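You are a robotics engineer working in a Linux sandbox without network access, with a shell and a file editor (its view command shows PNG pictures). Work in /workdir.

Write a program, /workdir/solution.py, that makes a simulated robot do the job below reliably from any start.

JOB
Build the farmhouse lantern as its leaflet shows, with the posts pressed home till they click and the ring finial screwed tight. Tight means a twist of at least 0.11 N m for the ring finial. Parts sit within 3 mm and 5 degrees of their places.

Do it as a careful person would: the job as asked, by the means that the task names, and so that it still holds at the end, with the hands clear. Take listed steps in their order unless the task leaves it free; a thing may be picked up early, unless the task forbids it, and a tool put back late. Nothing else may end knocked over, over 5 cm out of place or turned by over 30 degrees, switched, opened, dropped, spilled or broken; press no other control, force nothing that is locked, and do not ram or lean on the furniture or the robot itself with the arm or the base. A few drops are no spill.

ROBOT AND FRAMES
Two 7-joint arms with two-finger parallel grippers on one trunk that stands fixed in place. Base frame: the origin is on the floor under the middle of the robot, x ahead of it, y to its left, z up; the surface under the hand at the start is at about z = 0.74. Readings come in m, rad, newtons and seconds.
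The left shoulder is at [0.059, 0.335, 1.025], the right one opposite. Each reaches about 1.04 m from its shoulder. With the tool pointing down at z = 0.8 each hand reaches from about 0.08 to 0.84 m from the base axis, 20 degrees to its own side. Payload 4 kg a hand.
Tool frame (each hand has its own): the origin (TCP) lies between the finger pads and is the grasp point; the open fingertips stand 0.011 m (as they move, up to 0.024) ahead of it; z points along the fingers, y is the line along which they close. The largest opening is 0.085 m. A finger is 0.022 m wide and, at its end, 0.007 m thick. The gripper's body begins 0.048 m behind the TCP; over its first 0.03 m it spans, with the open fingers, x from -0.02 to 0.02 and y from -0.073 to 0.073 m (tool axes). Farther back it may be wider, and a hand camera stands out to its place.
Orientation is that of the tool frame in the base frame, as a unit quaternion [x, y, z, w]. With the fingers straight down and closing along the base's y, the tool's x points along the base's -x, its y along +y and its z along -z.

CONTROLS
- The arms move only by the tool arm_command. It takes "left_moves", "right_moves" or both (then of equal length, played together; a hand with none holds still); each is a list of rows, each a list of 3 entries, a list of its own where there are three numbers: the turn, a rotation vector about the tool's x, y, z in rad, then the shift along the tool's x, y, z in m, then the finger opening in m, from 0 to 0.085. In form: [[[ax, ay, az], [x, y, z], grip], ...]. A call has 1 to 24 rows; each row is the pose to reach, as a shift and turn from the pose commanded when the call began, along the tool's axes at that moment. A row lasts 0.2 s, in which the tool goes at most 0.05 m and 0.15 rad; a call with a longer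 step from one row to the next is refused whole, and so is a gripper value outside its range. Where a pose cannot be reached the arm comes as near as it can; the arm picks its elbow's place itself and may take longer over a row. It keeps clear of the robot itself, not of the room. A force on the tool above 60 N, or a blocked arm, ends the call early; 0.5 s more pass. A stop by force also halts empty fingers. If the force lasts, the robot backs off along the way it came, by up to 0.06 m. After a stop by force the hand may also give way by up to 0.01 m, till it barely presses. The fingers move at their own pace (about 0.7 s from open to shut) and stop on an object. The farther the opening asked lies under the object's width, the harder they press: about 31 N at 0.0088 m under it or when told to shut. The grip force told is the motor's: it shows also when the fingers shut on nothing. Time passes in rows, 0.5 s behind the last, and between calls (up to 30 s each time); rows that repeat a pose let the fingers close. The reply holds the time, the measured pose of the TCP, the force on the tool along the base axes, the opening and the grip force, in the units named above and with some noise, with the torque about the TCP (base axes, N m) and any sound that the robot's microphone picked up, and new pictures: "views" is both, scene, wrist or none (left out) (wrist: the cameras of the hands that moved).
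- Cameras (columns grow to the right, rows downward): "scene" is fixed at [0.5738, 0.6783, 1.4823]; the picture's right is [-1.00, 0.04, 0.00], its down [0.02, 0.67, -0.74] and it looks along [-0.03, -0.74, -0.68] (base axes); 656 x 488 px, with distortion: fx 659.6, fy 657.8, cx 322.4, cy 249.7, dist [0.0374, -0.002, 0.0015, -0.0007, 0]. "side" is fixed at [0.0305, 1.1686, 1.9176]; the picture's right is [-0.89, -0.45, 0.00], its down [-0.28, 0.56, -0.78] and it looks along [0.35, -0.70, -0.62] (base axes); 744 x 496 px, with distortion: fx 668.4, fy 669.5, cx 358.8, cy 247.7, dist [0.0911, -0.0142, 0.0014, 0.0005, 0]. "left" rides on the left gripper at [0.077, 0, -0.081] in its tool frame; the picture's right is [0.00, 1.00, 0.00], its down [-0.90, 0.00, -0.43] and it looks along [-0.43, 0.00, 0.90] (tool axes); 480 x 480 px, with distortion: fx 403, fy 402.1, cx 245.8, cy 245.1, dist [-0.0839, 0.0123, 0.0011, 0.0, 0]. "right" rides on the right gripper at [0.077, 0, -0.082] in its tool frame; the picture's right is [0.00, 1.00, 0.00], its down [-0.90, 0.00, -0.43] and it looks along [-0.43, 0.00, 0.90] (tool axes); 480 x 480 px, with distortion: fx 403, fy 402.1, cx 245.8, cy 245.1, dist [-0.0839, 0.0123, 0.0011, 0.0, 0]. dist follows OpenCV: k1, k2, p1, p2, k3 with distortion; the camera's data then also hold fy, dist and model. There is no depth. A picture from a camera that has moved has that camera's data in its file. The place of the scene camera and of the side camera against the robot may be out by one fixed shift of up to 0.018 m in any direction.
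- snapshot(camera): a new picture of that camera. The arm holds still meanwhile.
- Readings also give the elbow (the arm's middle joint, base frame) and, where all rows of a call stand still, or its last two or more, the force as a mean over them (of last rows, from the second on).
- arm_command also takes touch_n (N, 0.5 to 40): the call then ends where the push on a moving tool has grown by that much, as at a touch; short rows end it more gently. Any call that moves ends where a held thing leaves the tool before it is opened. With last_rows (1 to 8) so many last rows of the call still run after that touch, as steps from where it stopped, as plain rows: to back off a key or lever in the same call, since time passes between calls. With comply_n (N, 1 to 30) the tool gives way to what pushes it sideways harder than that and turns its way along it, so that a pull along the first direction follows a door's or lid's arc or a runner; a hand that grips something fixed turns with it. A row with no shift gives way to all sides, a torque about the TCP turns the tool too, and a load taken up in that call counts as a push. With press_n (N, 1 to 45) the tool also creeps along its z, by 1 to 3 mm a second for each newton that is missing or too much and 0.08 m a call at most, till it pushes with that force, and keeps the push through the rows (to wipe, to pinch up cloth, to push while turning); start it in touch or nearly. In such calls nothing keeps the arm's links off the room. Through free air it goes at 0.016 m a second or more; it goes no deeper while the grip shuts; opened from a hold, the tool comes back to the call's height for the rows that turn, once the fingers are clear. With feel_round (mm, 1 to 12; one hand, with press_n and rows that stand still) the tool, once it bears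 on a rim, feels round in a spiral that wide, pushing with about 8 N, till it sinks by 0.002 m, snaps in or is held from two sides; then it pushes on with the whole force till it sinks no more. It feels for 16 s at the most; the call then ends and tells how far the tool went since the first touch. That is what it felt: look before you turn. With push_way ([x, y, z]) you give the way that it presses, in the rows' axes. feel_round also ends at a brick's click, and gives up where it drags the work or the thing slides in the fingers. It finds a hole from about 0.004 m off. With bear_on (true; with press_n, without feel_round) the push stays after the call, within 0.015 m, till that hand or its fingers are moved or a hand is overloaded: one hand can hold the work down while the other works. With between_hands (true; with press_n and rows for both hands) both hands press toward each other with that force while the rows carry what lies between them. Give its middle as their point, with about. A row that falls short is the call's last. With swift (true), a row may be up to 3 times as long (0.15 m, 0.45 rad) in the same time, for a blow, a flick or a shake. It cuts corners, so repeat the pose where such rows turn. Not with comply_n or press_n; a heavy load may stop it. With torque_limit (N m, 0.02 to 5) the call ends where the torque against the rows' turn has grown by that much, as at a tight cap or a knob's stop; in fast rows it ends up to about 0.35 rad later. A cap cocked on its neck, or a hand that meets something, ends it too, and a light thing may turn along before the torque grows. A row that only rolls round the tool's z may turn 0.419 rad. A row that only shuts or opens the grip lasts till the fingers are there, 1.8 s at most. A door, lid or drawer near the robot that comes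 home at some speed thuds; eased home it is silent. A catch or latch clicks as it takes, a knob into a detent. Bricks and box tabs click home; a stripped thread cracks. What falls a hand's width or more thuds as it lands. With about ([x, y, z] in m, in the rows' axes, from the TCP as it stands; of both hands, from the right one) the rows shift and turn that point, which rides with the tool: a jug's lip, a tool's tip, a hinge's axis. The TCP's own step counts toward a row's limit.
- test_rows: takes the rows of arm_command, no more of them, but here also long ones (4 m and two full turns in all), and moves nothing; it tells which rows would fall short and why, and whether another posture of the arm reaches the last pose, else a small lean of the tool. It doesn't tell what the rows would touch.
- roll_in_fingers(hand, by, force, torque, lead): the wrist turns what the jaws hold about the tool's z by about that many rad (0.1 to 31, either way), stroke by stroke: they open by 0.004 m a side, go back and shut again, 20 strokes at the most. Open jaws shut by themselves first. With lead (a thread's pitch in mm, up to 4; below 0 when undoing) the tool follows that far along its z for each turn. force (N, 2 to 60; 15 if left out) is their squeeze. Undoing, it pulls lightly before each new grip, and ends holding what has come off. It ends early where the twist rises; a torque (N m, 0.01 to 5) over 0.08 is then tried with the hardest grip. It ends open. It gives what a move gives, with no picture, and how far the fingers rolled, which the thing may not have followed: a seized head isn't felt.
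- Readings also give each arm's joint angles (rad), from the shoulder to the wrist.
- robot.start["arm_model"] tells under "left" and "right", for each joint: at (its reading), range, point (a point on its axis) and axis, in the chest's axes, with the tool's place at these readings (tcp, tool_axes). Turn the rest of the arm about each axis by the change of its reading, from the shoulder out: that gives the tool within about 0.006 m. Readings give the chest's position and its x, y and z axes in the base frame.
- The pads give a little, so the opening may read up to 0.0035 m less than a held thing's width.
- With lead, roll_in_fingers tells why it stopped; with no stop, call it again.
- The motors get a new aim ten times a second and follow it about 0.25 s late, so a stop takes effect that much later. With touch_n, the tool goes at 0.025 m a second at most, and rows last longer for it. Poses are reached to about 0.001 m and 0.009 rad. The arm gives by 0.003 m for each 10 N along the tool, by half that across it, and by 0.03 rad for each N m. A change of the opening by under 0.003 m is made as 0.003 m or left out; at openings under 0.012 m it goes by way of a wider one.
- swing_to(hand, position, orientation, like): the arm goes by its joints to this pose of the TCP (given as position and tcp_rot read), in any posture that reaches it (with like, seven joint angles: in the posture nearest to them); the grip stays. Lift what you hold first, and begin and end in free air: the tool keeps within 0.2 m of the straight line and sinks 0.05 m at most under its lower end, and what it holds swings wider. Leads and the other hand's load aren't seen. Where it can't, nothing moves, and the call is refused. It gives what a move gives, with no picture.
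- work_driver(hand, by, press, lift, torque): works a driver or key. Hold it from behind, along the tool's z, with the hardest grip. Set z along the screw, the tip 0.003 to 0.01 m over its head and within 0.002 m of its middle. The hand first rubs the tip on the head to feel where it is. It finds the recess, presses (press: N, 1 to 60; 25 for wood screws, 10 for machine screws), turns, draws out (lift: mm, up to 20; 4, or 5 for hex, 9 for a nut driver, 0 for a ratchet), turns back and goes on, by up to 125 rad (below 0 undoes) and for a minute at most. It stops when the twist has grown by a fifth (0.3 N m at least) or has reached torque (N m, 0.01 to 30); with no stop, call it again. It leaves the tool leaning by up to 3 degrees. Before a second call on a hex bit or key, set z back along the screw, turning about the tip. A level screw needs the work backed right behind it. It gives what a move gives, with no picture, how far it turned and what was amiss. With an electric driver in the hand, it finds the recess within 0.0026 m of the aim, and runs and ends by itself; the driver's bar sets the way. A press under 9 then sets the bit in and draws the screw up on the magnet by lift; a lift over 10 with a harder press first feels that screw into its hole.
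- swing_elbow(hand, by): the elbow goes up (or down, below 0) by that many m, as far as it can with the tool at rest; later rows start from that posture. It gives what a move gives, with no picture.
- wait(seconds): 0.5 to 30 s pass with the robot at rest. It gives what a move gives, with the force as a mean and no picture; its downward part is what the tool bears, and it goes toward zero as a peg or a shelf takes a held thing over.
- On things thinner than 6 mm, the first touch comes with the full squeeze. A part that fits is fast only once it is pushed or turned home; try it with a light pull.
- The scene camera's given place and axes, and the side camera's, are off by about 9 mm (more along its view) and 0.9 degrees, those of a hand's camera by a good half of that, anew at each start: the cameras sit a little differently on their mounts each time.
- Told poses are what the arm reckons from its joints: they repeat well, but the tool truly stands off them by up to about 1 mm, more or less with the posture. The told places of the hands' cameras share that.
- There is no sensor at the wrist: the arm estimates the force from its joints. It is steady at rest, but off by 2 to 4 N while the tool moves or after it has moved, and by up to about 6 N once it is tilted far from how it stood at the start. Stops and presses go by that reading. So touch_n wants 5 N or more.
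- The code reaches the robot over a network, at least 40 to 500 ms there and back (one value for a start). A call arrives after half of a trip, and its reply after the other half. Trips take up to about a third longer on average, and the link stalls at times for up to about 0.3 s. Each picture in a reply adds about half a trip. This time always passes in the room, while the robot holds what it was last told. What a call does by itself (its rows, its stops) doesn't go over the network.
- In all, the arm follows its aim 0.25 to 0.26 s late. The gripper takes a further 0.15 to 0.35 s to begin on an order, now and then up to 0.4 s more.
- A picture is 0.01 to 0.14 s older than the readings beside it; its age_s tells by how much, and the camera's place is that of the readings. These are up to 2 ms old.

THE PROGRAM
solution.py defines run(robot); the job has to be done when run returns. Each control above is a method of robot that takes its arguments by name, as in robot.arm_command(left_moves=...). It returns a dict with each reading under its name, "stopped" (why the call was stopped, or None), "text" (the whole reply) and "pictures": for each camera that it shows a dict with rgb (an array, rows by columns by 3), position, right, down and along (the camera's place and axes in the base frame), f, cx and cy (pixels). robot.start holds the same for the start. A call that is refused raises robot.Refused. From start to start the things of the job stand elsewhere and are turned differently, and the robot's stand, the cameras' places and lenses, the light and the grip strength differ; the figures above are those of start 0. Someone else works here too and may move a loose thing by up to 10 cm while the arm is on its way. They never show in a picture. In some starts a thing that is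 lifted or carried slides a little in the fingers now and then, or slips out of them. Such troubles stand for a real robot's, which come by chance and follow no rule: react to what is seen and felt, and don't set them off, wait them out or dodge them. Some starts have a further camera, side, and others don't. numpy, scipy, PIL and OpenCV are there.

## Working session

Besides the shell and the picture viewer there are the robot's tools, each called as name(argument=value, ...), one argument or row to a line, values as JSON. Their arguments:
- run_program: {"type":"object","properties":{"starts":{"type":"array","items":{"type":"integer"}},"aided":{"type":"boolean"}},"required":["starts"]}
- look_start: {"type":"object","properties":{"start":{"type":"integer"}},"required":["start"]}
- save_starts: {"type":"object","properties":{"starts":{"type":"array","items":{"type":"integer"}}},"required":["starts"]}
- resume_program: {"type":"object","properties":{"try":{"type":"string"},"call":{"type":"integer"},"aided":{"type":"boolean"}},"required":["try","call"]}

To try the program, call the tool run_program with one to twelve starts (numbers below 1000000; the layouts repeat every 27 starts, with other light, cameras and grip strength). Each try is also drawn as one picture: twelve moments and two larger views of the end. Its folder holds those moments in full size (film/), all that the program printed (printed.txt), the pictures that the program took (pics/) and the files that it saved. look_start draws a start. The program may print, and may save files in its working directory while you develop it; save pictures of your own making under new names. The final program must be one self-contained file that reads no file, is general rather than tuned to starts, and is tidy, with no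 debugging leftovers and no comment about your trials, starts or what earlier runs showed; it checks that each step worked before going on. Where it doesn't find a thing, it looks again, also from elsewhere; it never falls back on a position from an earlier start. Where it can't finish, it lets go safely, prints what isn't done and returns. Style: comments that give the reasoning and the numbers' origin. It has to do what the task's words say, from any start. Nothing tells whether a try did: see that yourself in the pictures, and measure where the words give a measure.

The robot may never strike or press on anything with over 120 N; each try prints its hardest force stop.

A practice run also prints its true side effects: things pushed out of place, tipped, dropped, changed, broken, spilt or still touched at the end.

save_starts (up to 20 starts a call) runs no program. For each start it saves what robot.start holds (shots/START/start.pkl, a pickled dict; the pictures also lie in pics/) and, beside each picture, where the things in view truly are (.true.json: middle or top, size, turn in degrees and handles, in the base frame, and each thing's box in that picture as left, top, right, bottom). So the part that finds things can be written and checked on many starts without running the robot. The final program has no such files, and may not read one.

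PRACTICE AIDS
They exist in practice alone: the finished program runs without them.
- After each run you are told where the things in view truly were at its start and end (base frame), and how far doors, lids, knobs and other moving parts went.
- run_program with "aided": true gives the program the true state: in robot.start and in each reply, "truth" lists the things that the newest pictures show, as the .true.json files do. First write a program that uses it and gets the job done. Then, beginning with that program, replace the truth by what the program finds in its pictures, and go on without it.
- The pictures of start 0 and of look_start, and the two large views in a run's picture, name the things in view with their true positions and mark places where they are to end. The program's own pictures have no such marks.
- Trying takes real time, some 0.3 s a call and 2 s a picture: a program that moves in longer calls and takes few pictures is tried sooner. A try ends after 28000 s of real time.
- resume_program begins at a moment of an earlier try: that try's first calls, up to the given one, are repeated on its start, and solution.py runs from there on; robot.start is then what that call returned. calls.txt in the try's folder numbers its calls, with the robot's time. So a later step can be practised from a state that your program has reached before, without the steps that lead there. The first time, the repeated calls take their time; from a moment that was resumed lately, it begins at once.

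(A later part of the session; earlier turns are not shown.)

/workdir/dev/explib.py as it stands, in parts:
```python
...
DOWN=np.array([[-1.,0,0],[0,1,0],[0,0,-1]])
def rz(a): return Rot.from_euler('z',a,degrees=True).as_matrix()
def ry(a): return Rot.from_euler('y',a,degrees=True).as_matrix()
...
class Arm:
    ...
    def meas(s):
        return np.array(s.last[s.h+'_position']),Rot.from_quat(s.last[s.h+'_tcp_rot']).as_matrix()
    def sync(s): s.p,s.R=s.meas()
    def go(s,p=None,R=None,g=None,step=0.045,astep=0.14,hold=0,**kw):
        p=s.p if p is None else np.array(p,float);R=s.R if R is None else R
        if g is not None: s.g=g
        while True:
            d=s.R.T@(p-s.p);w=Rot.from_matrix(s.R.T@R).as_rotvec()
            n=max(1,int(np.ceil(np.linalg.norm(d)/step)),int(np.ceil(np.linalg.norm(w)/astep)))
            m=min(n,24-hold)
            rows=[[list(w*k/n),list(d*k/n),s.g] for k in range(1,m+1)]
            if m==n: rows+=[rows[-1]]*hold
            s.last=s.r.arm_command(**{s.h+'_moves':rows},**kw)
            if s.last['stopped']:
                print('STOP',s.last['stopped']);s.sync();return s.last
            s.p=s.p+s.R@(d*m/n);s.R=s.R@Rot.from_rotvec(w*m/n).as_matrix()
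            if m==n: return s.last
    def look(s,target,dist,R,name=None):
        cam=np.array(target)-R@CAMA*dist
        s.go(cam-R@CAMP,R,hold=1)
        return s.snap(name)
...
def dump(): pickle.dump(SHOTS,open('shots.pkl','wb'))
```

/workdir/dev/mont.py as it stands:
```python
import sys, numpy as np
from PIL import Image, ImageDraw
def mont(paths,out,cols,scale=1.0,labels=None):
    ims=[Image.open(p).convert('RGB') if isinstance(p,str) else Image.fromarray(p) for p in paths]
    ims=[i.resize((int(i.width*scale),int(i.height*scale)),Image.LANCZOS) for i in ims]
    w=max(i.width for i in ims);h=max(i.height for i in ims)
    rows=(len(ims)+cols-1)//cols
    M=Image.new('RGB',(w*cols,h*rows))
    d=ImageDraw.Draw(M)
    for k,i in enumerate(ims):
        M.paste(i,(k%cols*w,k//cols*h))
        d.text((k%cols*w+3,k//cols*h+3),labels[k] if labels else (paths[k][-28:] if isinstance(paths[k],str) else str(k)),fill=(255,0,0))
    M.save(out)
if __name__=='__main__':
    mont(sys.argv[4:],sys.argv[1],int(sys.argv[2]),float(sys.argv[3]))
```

View /workdir/tmp/a.png

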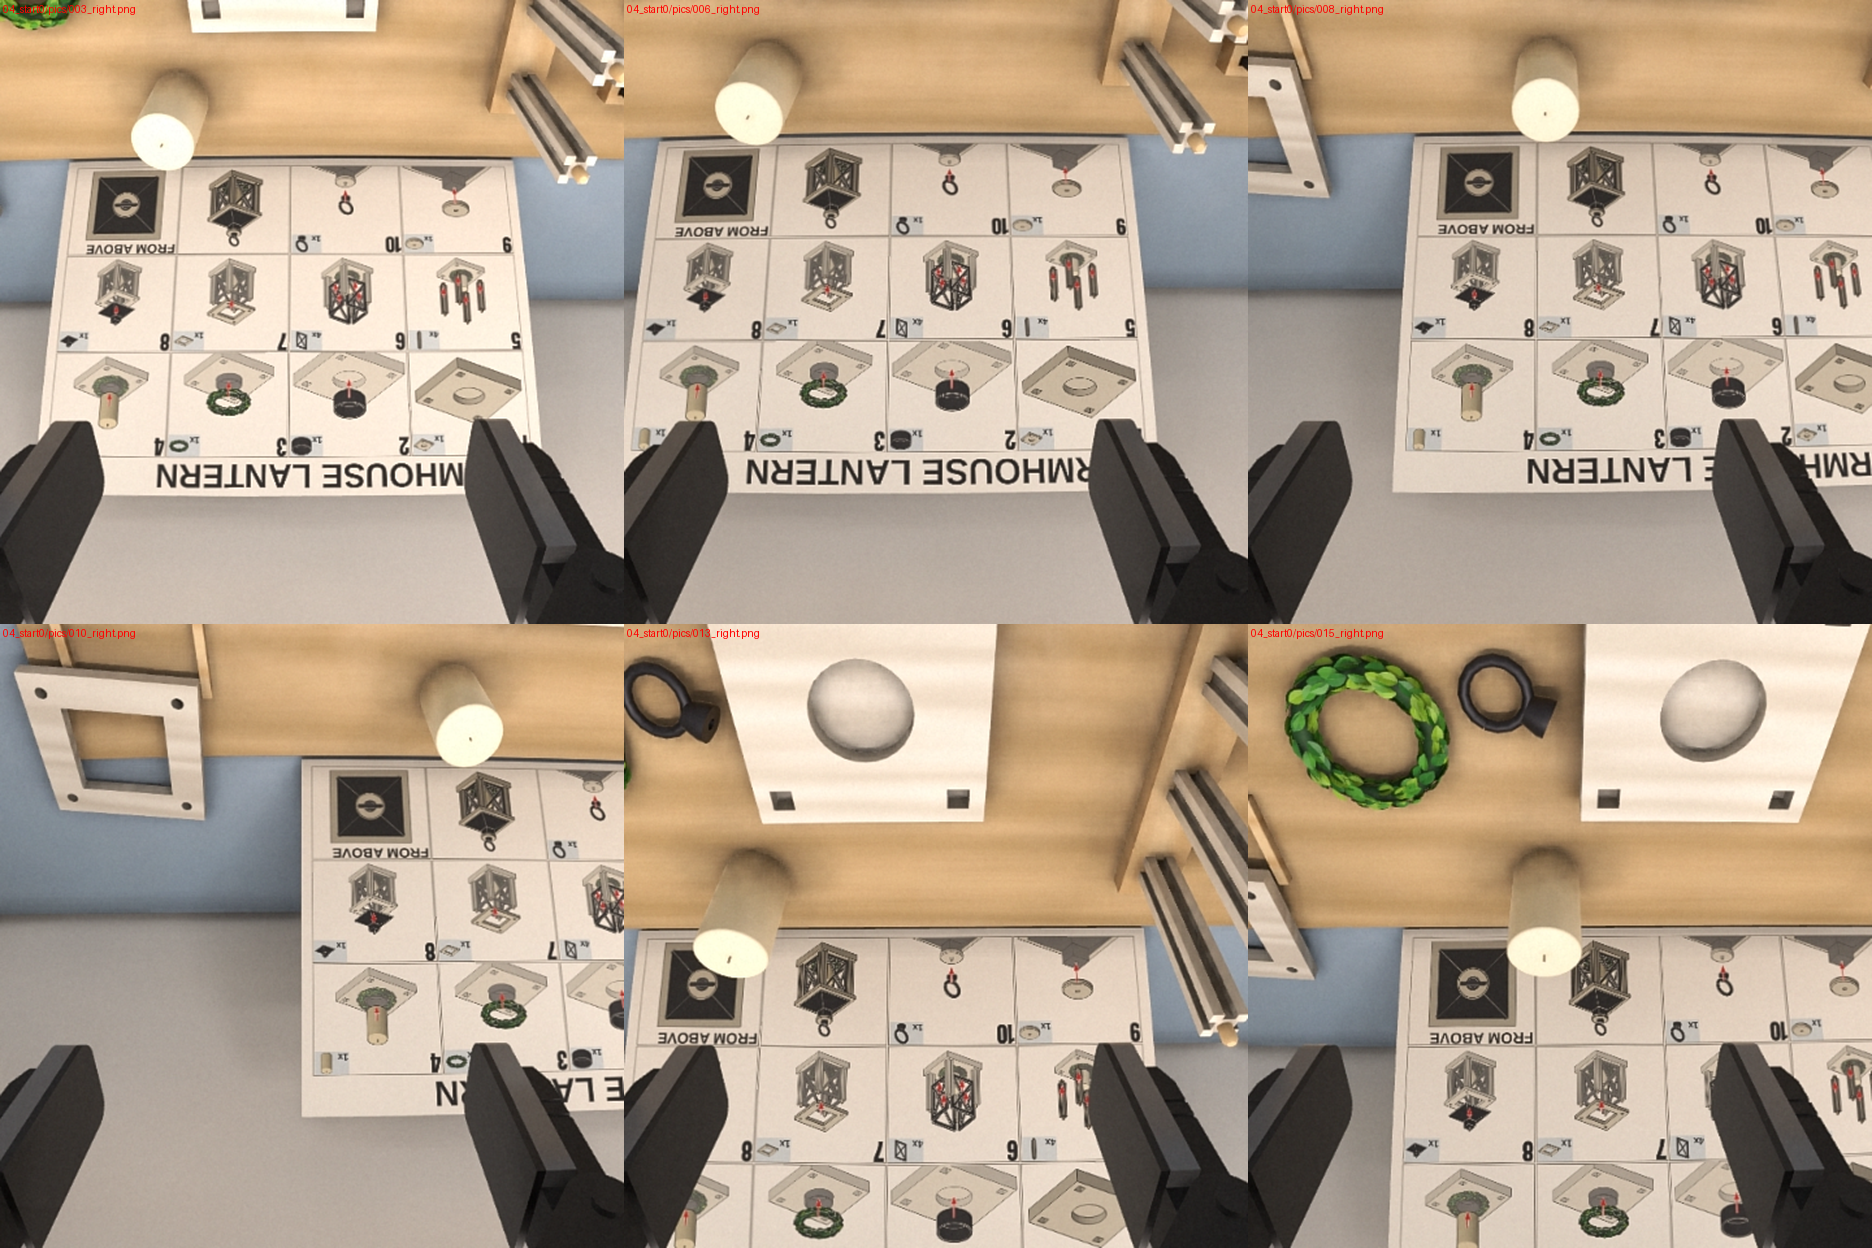

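```bash
cd /workdir; python3 - <<'E'
s=open('dev/explib.py').read()
s=s.replace("""            if m==n: return s.last
""","""            if m==n:
                if np.linalg.norm(s.meas()[0]-s.p)>0.006:
                    print('SHORT',s.last['text'][-400:]);s.sync()
                return s.last
""")
open('dev/explib.py','w').write(s)
E
cat dev/explib.py > solution.py; cat >> solution.py <<'E'
def run(robot):
    L=Arm(robot,'left');Rr=Arm(robot,'right')
    L.go([0.45,0.4,1.1])
    Rr.go([0.6,-0.1,1.05],ry(-35)@DOWN)
    for i,(y,z,x) in enumerate([(0.03,0.94,0.985),(-0.15,0.94,0.985),(-0.15,0.86,0.93),(0.03,0.86,0.93)]):
        r=Rr.look([x,y,z],0.19,ry(-28)@DOWN,'leaf%d'%i)
    Rr.go([0.7,-0.1,1.05],DOWN)
    Rr.look([0.89,-0.17,0.80],0.19,ry(-10)@DOWN,'leafb')
    Rr.look([0.89,0.0,0.80],0.19,ry(-10)@DOWN,'leafb')
    Rr.go([0.7,-0.1,1.05],DOWN)
    for n,t,d in [('base',[0.66,-0.065,0.773],0.2),('finial',[0.659,-0.176,0.756],0.15),('wreath',[0.68,-0.255,0.757],0.16),('holder',[0.534,-0.257,0.762],0.16),('roof',[0.561,-0.389,0.80],0.2),('frame',[0.833,-0.427,0.757],0.22)]:
        Rr.look(t,d,DOWN,n)
    Rr.go([0.55,-0.35,1.05],DOWN)
    L.go([0.5,0.2,1.05],rz(45)@DOWN)
    L.look([0.575,0.125,0.89],0.15,rz(45)@DOWN,'post')
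    L.look([0.64,0.125,0.89],0.15,rz(90)@DOWN,'post')
    L.look([0.64,0.255,0.87],0.17,rz(90)@DOWN,'panel')
    L.look([0.575,0.255,0.82],0.2,ry(-30)@DOWN,'panel')
    L.go([0.45,0.1,1.0],ry(-30)@DOWN)
    L.look([0.575,0.125,0.83],0.2,ry(-35)@DOWN,'post')
    L.look([0.555,0.053,0.762],0.16,ry(-25)@DOWN,'disc')
    dump()
E
```

```text
(no output)
```

run_program(
  starts=[0],
)

```text
start 0: the program ran to its end; ended at 50 s after 43 calls; force stops 0; side effects: none; picture: runs/005_start0/film.png
truly, at the start (base frame, m): candle holder middle [0.534, -0.257, 0.762], turned 81.0 degrees; boxwood candle ring middle [0.68, -0.255, 0.757], turned -90.0 degrees; pillar candle middle [0.789, -0.156, 0.788], turned 70.0 degrees; cross panel middle [0.575, 0.255, 0.813], turned -90.0 degrees; cross panel middle [0.64, 0.255, 0.813], turned -90.0 degrees; cross panel middle [0.705, 0.255, 0.813], turned -90.0 degrees; cross panel middle [0.77, 0.255, 0.813], turned -90.0 degrees; top frame middle [0.833, -0.427, 0.757], turned 83.0 degrees; lantern roof middle [0.561, -0.389, 0.79], turned 15.0 degrees; roof disc middle [0.555, 0.053, 0.762], turned -90.0 degrees; corner post middle [0.575, 0.125, 0.83], turned -90.0 degrees; corner post middle [0.64, 0.125, 0.83], turned -90.0 degrees; corner post middle [0.705, 0.125, 0.83], turned -90.0 degrees; corner post middle [0.77, 0.125, 0.83], turned -90.0 degrees; ring finial middle [0.659, -0.176, 0.756], turned -23.0 degrees; lantern base middle [0.66, -0.065, 0.761], turned -90.0 degrees
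truly, at the end (base frame, m): candle holder middle [0.534, -0.257, 0.762], turned 81.0 degrees; boxwood candle ring middle [0.68, -0.255, 0.757], turned -90.0 degrees; pillar candle middle [0.789, -0.156, 0.788], turned 70.0 degrees; cross panel middle [0.575, 0.255, 0.813], turned -90.0 degrees; cross panel middle [0.64, 0.255, 0.813], turned -90.0 degrees; cross panel middle [0.705, 0.255, 0.813], turned -90.0 degrees; cross panel middle [0.77, 0.255, 0.813], turned -90.0 degrees; top frame middle [0.833, -0.427, 0.757], turned 83.0 degrees; lantern roof middle [0.561, -0.389, 0.79], turned 15.0 degrees; roof disc middle [0.555, 0.053, 0.762], turned -90.0 degrees; corner post middle [0.575, 0.125, 0.83], turned -90.0 degrees; corner post middle [0.64, 0.125, 0.83], turned -90.0 degrees; corner post middle [0.705, 0.125, 0.83], turned -90.0 degrees; corner post middle [0.77, 0.125, 0.83], turned -90.0 degrees; ring finial middle [0.659, -0.176, 0.756], turned -23.0 degrees; lantern base middle [0.66, -0.065, 0.761], turned -90.0 degrees
.829]
right_elbow: [0.44, -0.212, 1.1609]
right hand out of reach, approached as far as the arm can: row 1 (row 1: joint 4 at its end (1 is at the shoulder); short by 0.032 m and 0.035 rad)
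right joints allow a turn about the tool's z of: [5.76, -0.175]
chest position: [0.0001, -0.0, 1.0248]
chest axes: [[1.0, 0.0, 0.0], [0.0, 1.0, 0.0], [0.0, 0.0, 1.0]]
leafb err [0. 0. 0.] [0. 0. 0.] [0.316, 1.248, -0.403, 0.019, 0.492, 1.567, 2.829] t 16.9
SHORT 0.321, 1.197, -0.342, 0.044, 0.414, 1.662, 2.826]
right_elbow: [0.4329, -0.212, 1.18]
right hand out of reach, approached as far as the arm can: row 2 (row 2: joint 4 at its end (1 is at the shoulder); short by 0.036 m and 0.087 rad)
right joints allow a turn about the tool's z of: [5.76, -0.175]
chest position: [0.0001, -0.0, 1.0248]
chest axes: [[1.0, 0.0, 0.0], [0.0, 1.0, 0.0], [0.0, 0.0, 1.0]]
base err [-0.9  0.8  1.3] [-0.34  0.23  0.23] [0.274, 0.995, -0.403, 0.873, 0.339, 1.326, 2.552] t 20.7
finial err [-1.1  0.6  0.1] [-0.46  0.23  0.23] [0.073, 1.019, -0.405, 1.045, 0.37, 1.145, 2.684] t 22.2
wreath err [-1.6  0.3 -0.2] [-0.23  0.11  0.34] [-0.056, 1.012, -0.417, 1.028, 0.379, 1.171, 2.806] t 23.5
holder err [-1.8  1.1  0.6] [-0.11 -0.    0.34] [-0.117, 0.719, -0.424, 1.663, 0.37, 0.84, 2.672] t 25.3
roof err [-2.   0.6  0.2] [-0.23  0.11  0.34] [-0.489, 0.661, -0.607, 1.548, 0.408, 1.063, 2.916] t 27.1
SHORT [-0.257, 1.349, -1.494, 0.325, 1.421, 1.758, 3.063]
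right_elbow: [0.4531, -0.4452, 1.1231]
right hand out of reach, approached as far as the arm can: row 5 (row 5: joint 7 at its end (1 is at the shoulder); short by 0.01 m and 0.0 rad)
right joints allow a turn about the tool's z of: [6.109, 0.0]
chest position: [0.0001, -0.0, 1.0248]
chest axes: [[1.0, 0.0, 0.0], [0.0, 1.0, 0.0], [0.0, 0.0, 1.0]]
frame err [0. 0. 0.] [0. 0. 0.] [-0.257, 1.349, -1.494, 0.325, 1.421, 1.758, 3.063] t 30.7
post err [-0.2 -0.   0.2] [-0.02 -0.26  0.23] [0.232, 0.686, -0.239, 1.222, 0.162, 1.251, 1.89] t 37.2
post err [ 0.  -0.   0.2] [-0.   -0.16 -0.08] [0.297, 0.806, -0.054, 0.967, 0.042, 1.37, 1.227] t 39.3
panel err [-0.5  0.4  0.5] [ 0.08 -0.08 -0.  ] [0.103, 0.733, -0.037, 1.114, 0.028, 1.293, 1.433] t 41.0
panel err [ 0.3  0.5 -0.5] [ 0.14 -0.02  0.08] [0.199, 0.314, -0.044, 2.208, 0.888, 0.166, 2.059] t 45.0
post err [ 0.5 -0.1 -0.4] [-0.01 -0.02  0.36] [0.763, 0.386, 0.159, 2.138, 1.208, 0.307, 1.398] t 48.4
disc err [ 0.1  0.1 -0.5] [ 0.11  0.18 -0.02] [0.597, 0.667, -0.11, 1.848, 0.899, 0.428, 1.677] t 50.1
```

```bash
cd /workdir; cat > dev/show.py <<'E'
import sys,pickle,numpy as np
sys.path.insert(0,'/workdir/dev')
from mont import mont
S=pickle.load(open(sys.argv[1]+'/shots.pkl','rb'))
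idx=eval(sys.argv[2]);cols=int(sys.argv[3]);sc=float(sys.argv[4]);rot=len(sys.argv)>5
ims=[list(S[i][3]['pictures'].values())[0]['rgb'] for i in idx]
if rot: ims=[np.ascontiguousarray(i[::-1,::-1]) for i in ims]
mont(ims,'/workdir/tmp/a.png',cols,sc,[f'{i} {S[i][0]}' for i in idx])
E
python3 dev/show.py runs/005_start0 "range(6)" 3 1.4 r; cp tmp/a.png tmp/b.png;  python3 dev/show.py runs/005_start0 "range(6,12)" 3 1.4;cp tmp/a.png tmp/c.png;  python3 dev/show.py runs/005_start0 "range(12,18)" 3 1.4
```

```text
(no output)
```

View /workdir/tmp/b.png

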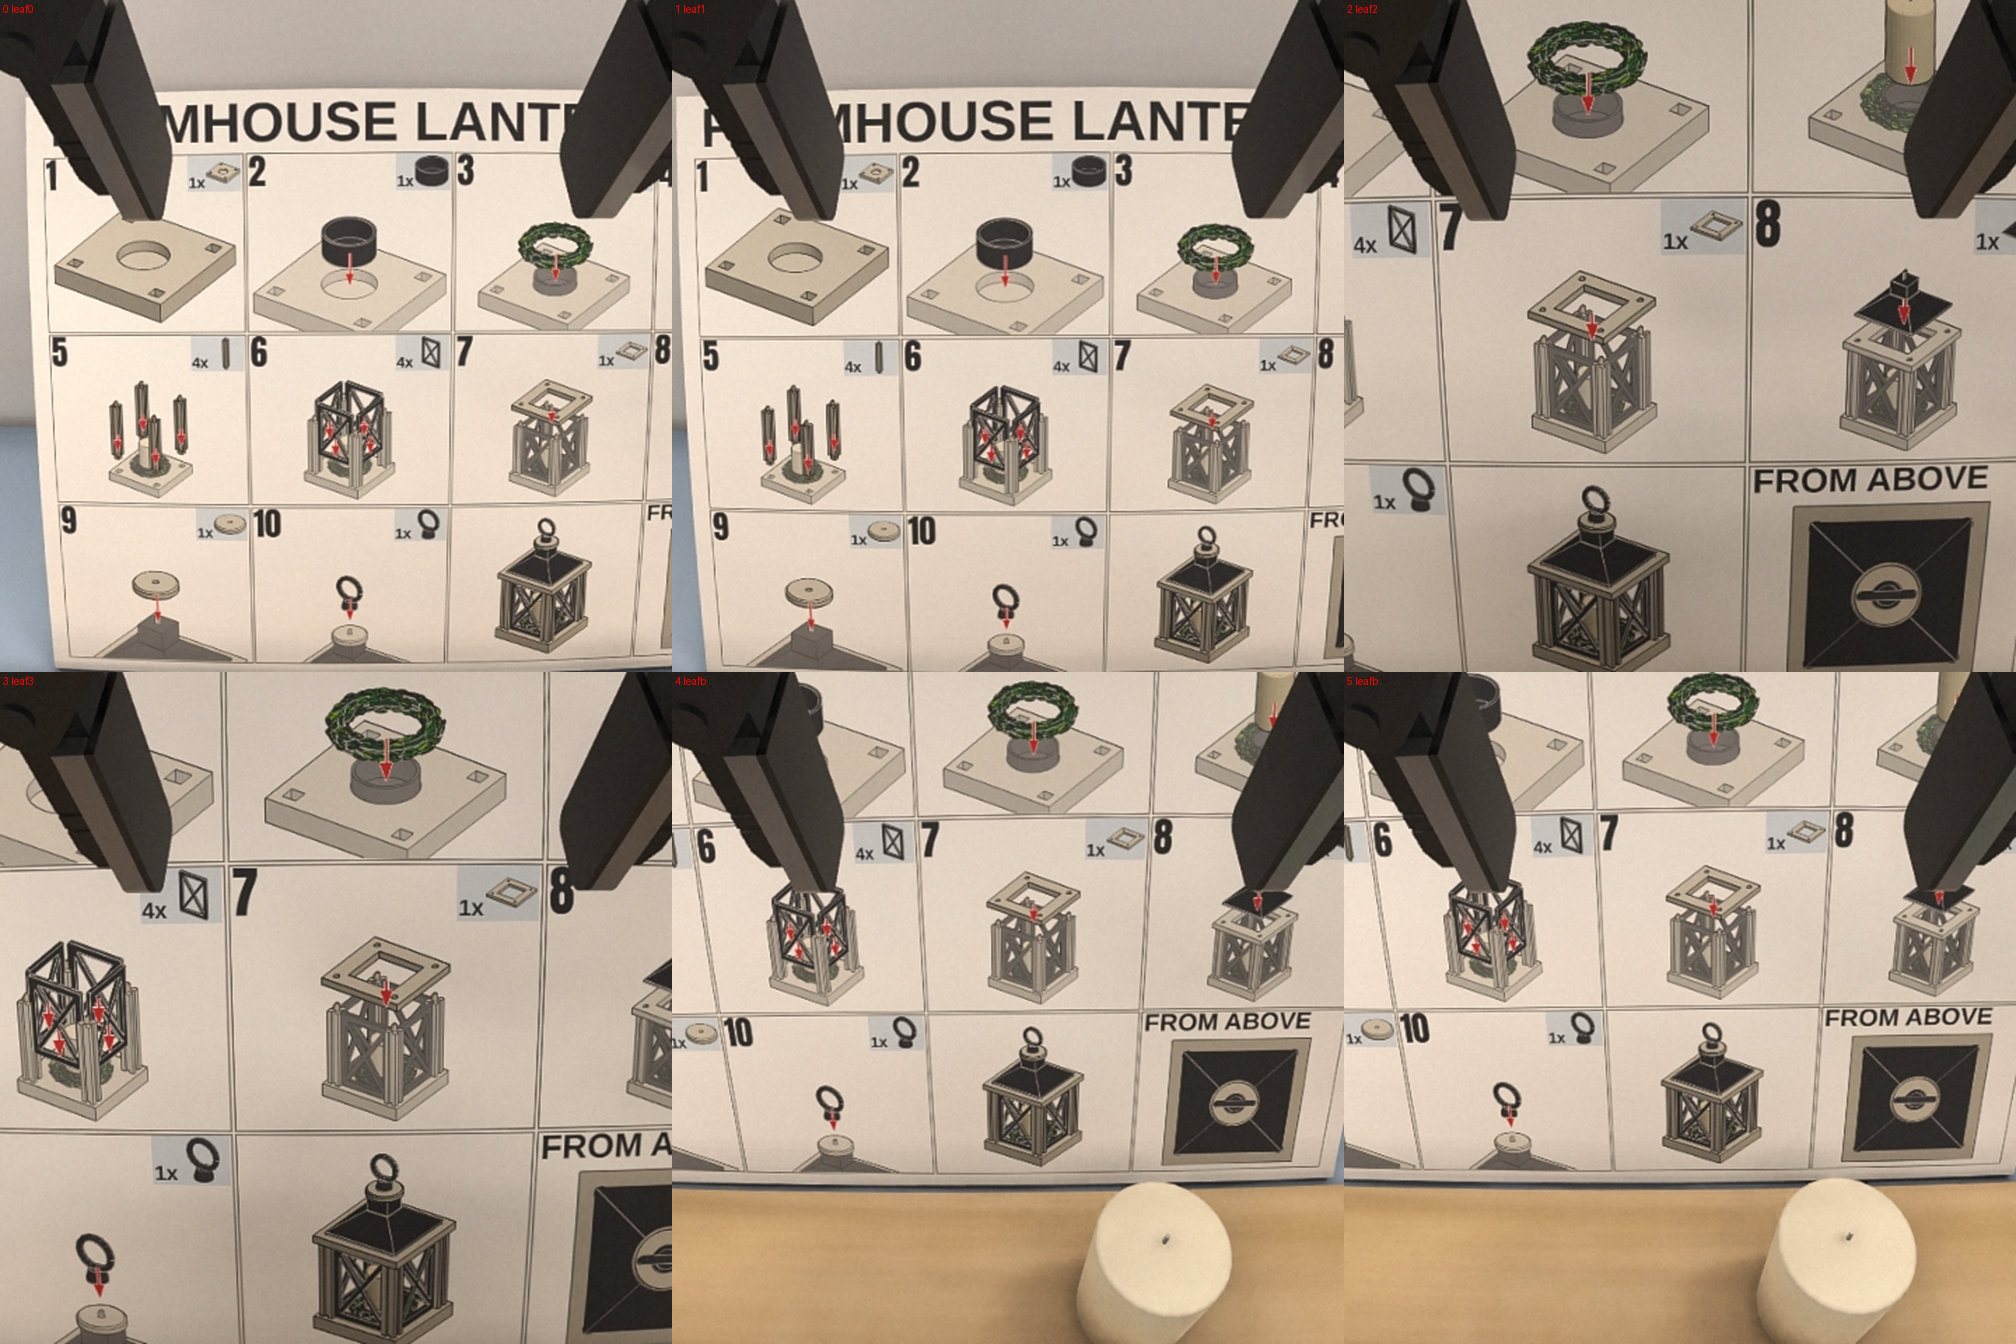

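View /workdir/tmp/c.png

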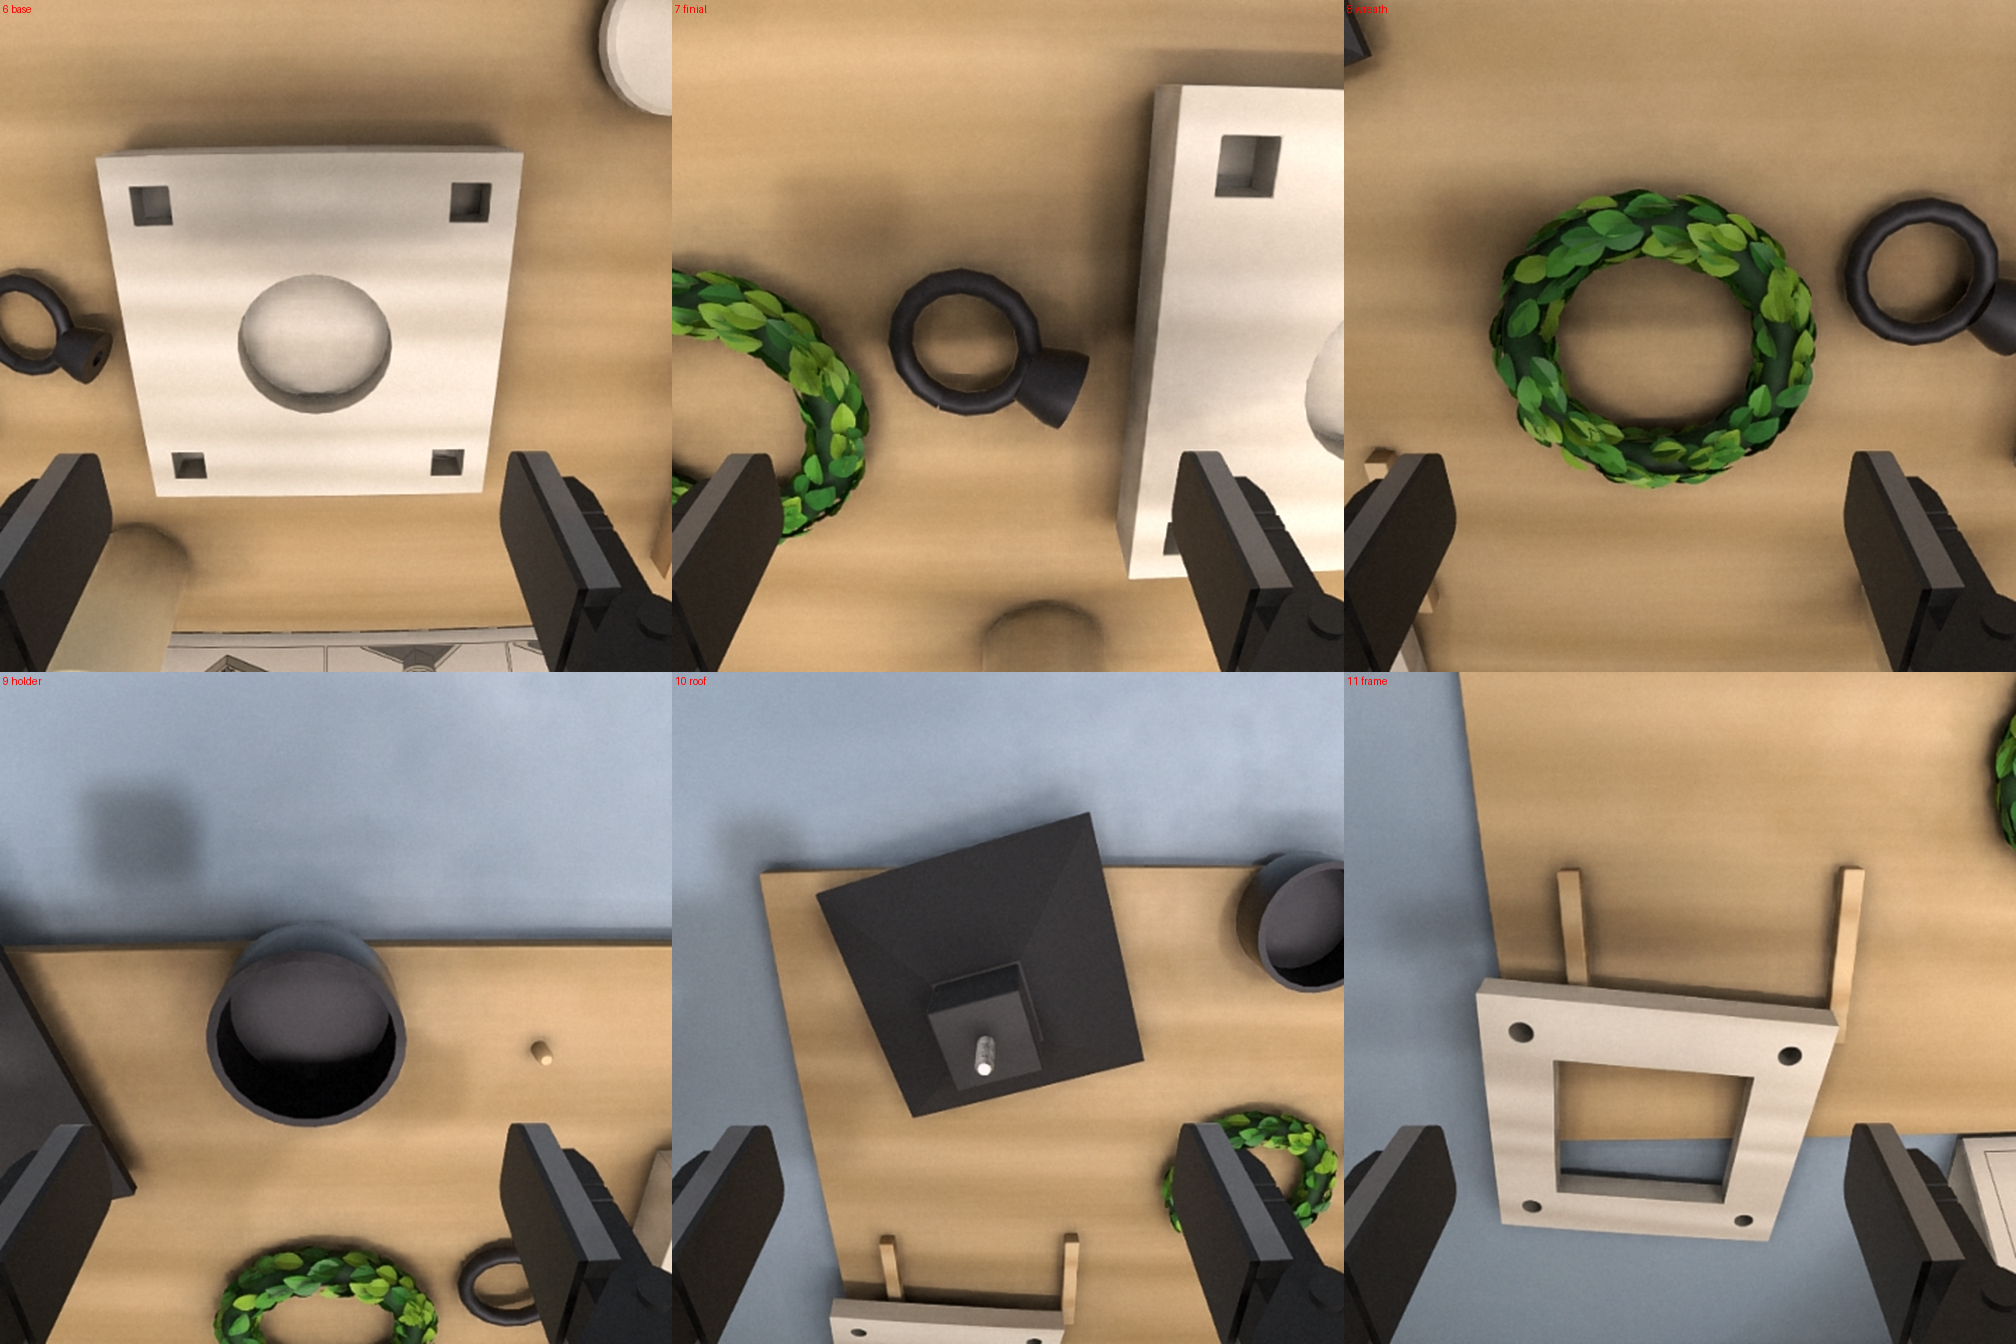

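View /workdir/tmp/a.png

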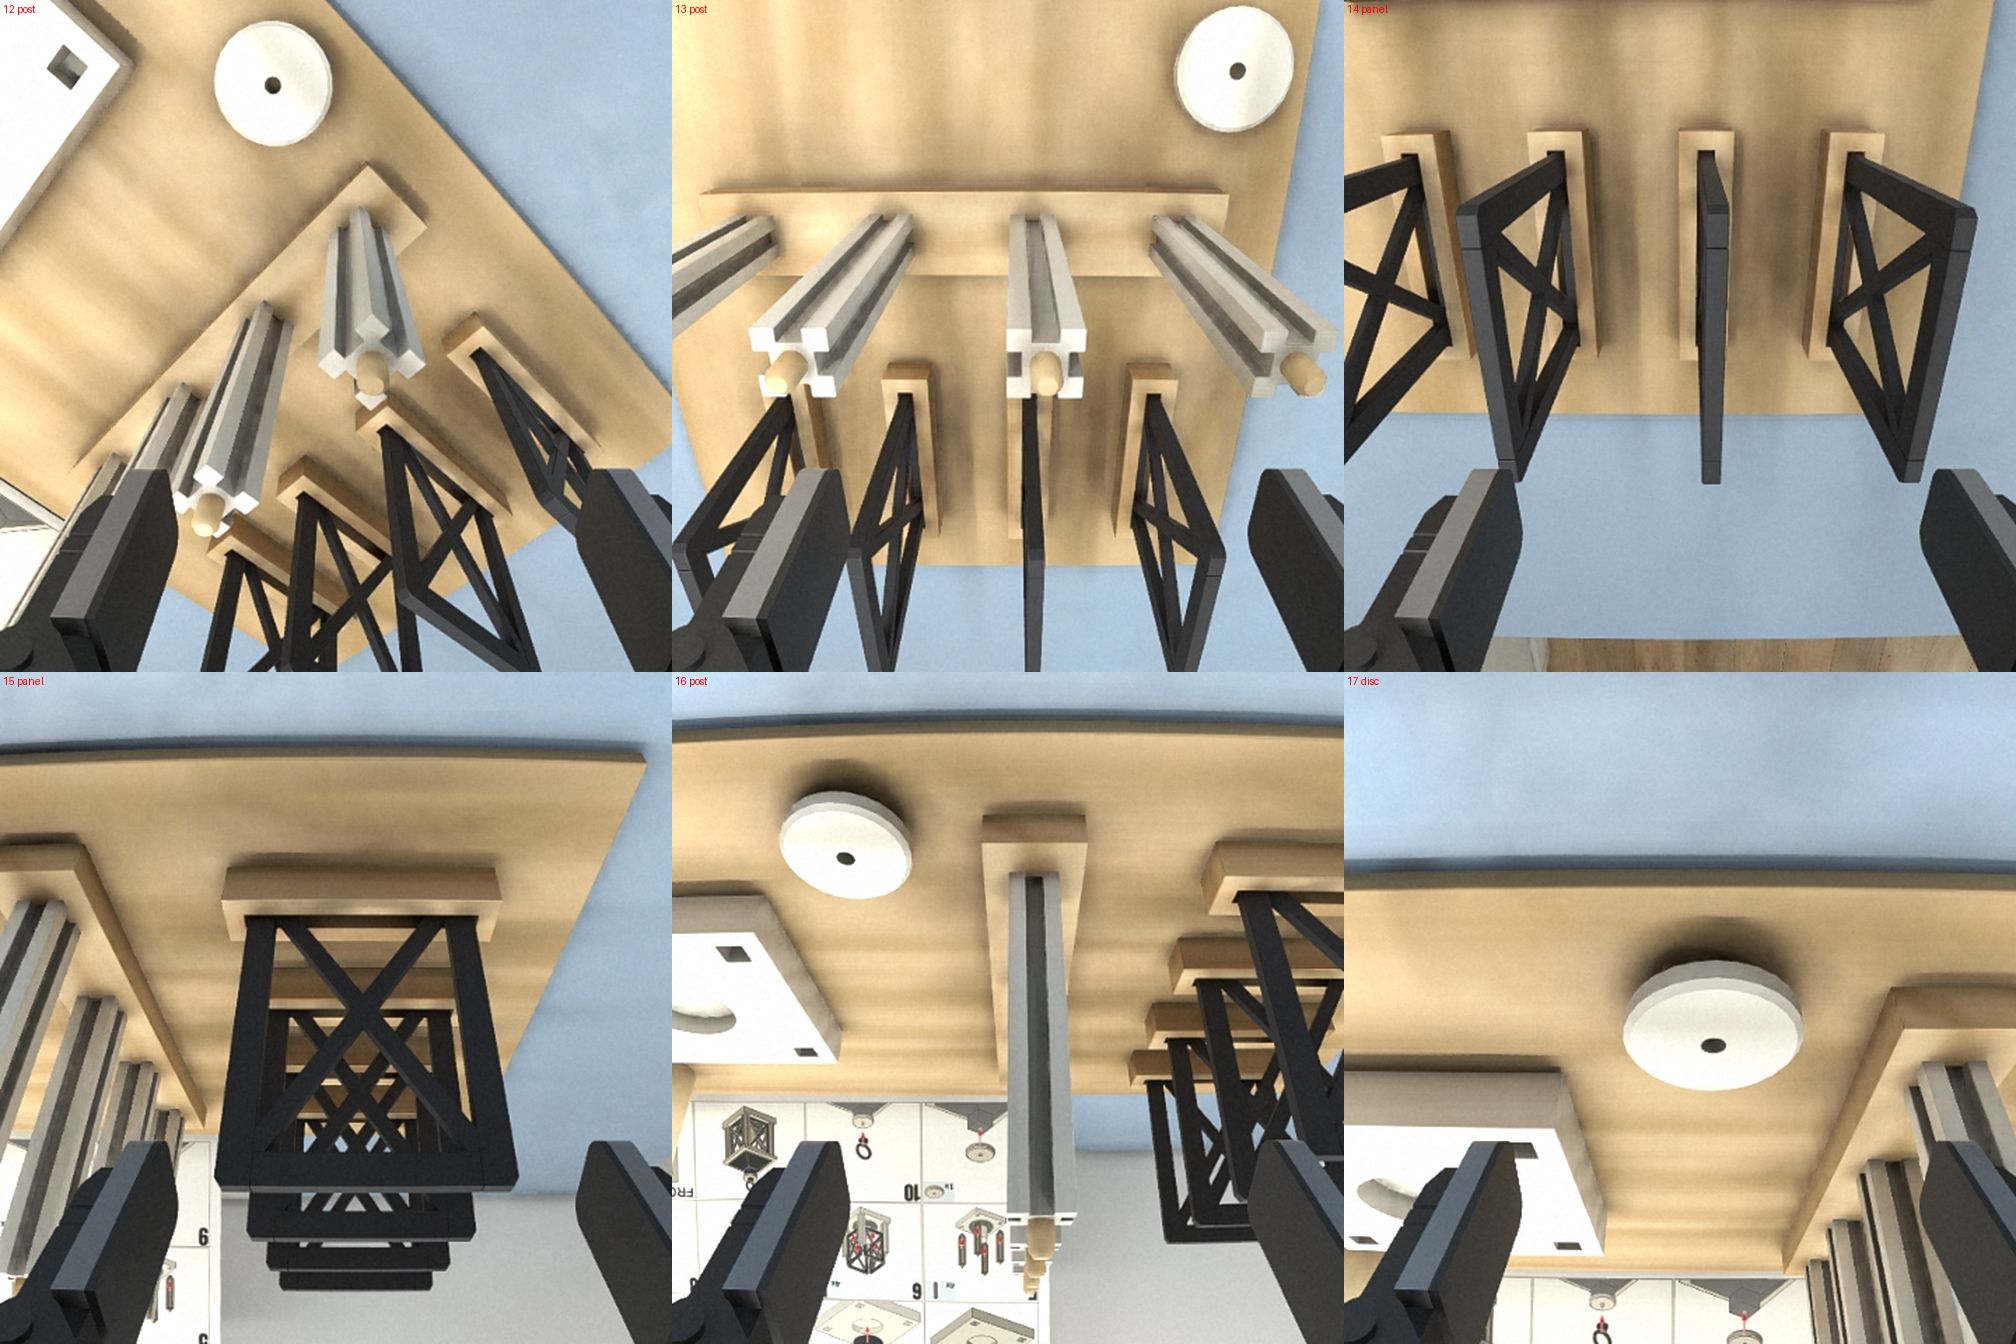

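```bash
cd /workdir; cat > dev/show1.py <<'E'
import sys,pickle,numpy as np,cv2
from PIL import Image
# usage: run idx x0 y0 x1 y1 scale [more crops...]
S=pickle.load(open(sys.argv[1]+'/shots.pkl','rb'))
outs=[]
for a in sys.argv[2:]:
    i,x0,y0,x1,y1,sc=[int(v) for v in a.split(',')]
    im=list(S[i][3]['pictures'].values())[0]['rgb'][y0:y1,x0:x1]
    im=(255*(im/255.)**0.7).astype(np.uint8)
    outs.append(cv2.resize(im,None,fx=sc,fy=sc,interpolation=cv2.INTER_CUBIC))
H=max(o.shape[0] for o in outs)
Image.fromarray(np.hstack([np.pad(o,((0,H-o.shape[0]),(0,4),(0,0))) for o in outs])).save('/workdir/tmp/a.png')
E
python3 dev/show1.py runs/005_start0 7,370,80,450,160,6 13,40,210,140,300,6 12,220,200,320,300,6; cp tmp/a.png tmp/b.png;  python3 dev/show1.py runs/005_start0 10,160,190,290,320,5 6,0,180,100,290,5 15,150,320,250,400,6
```

```text
(no output)
```

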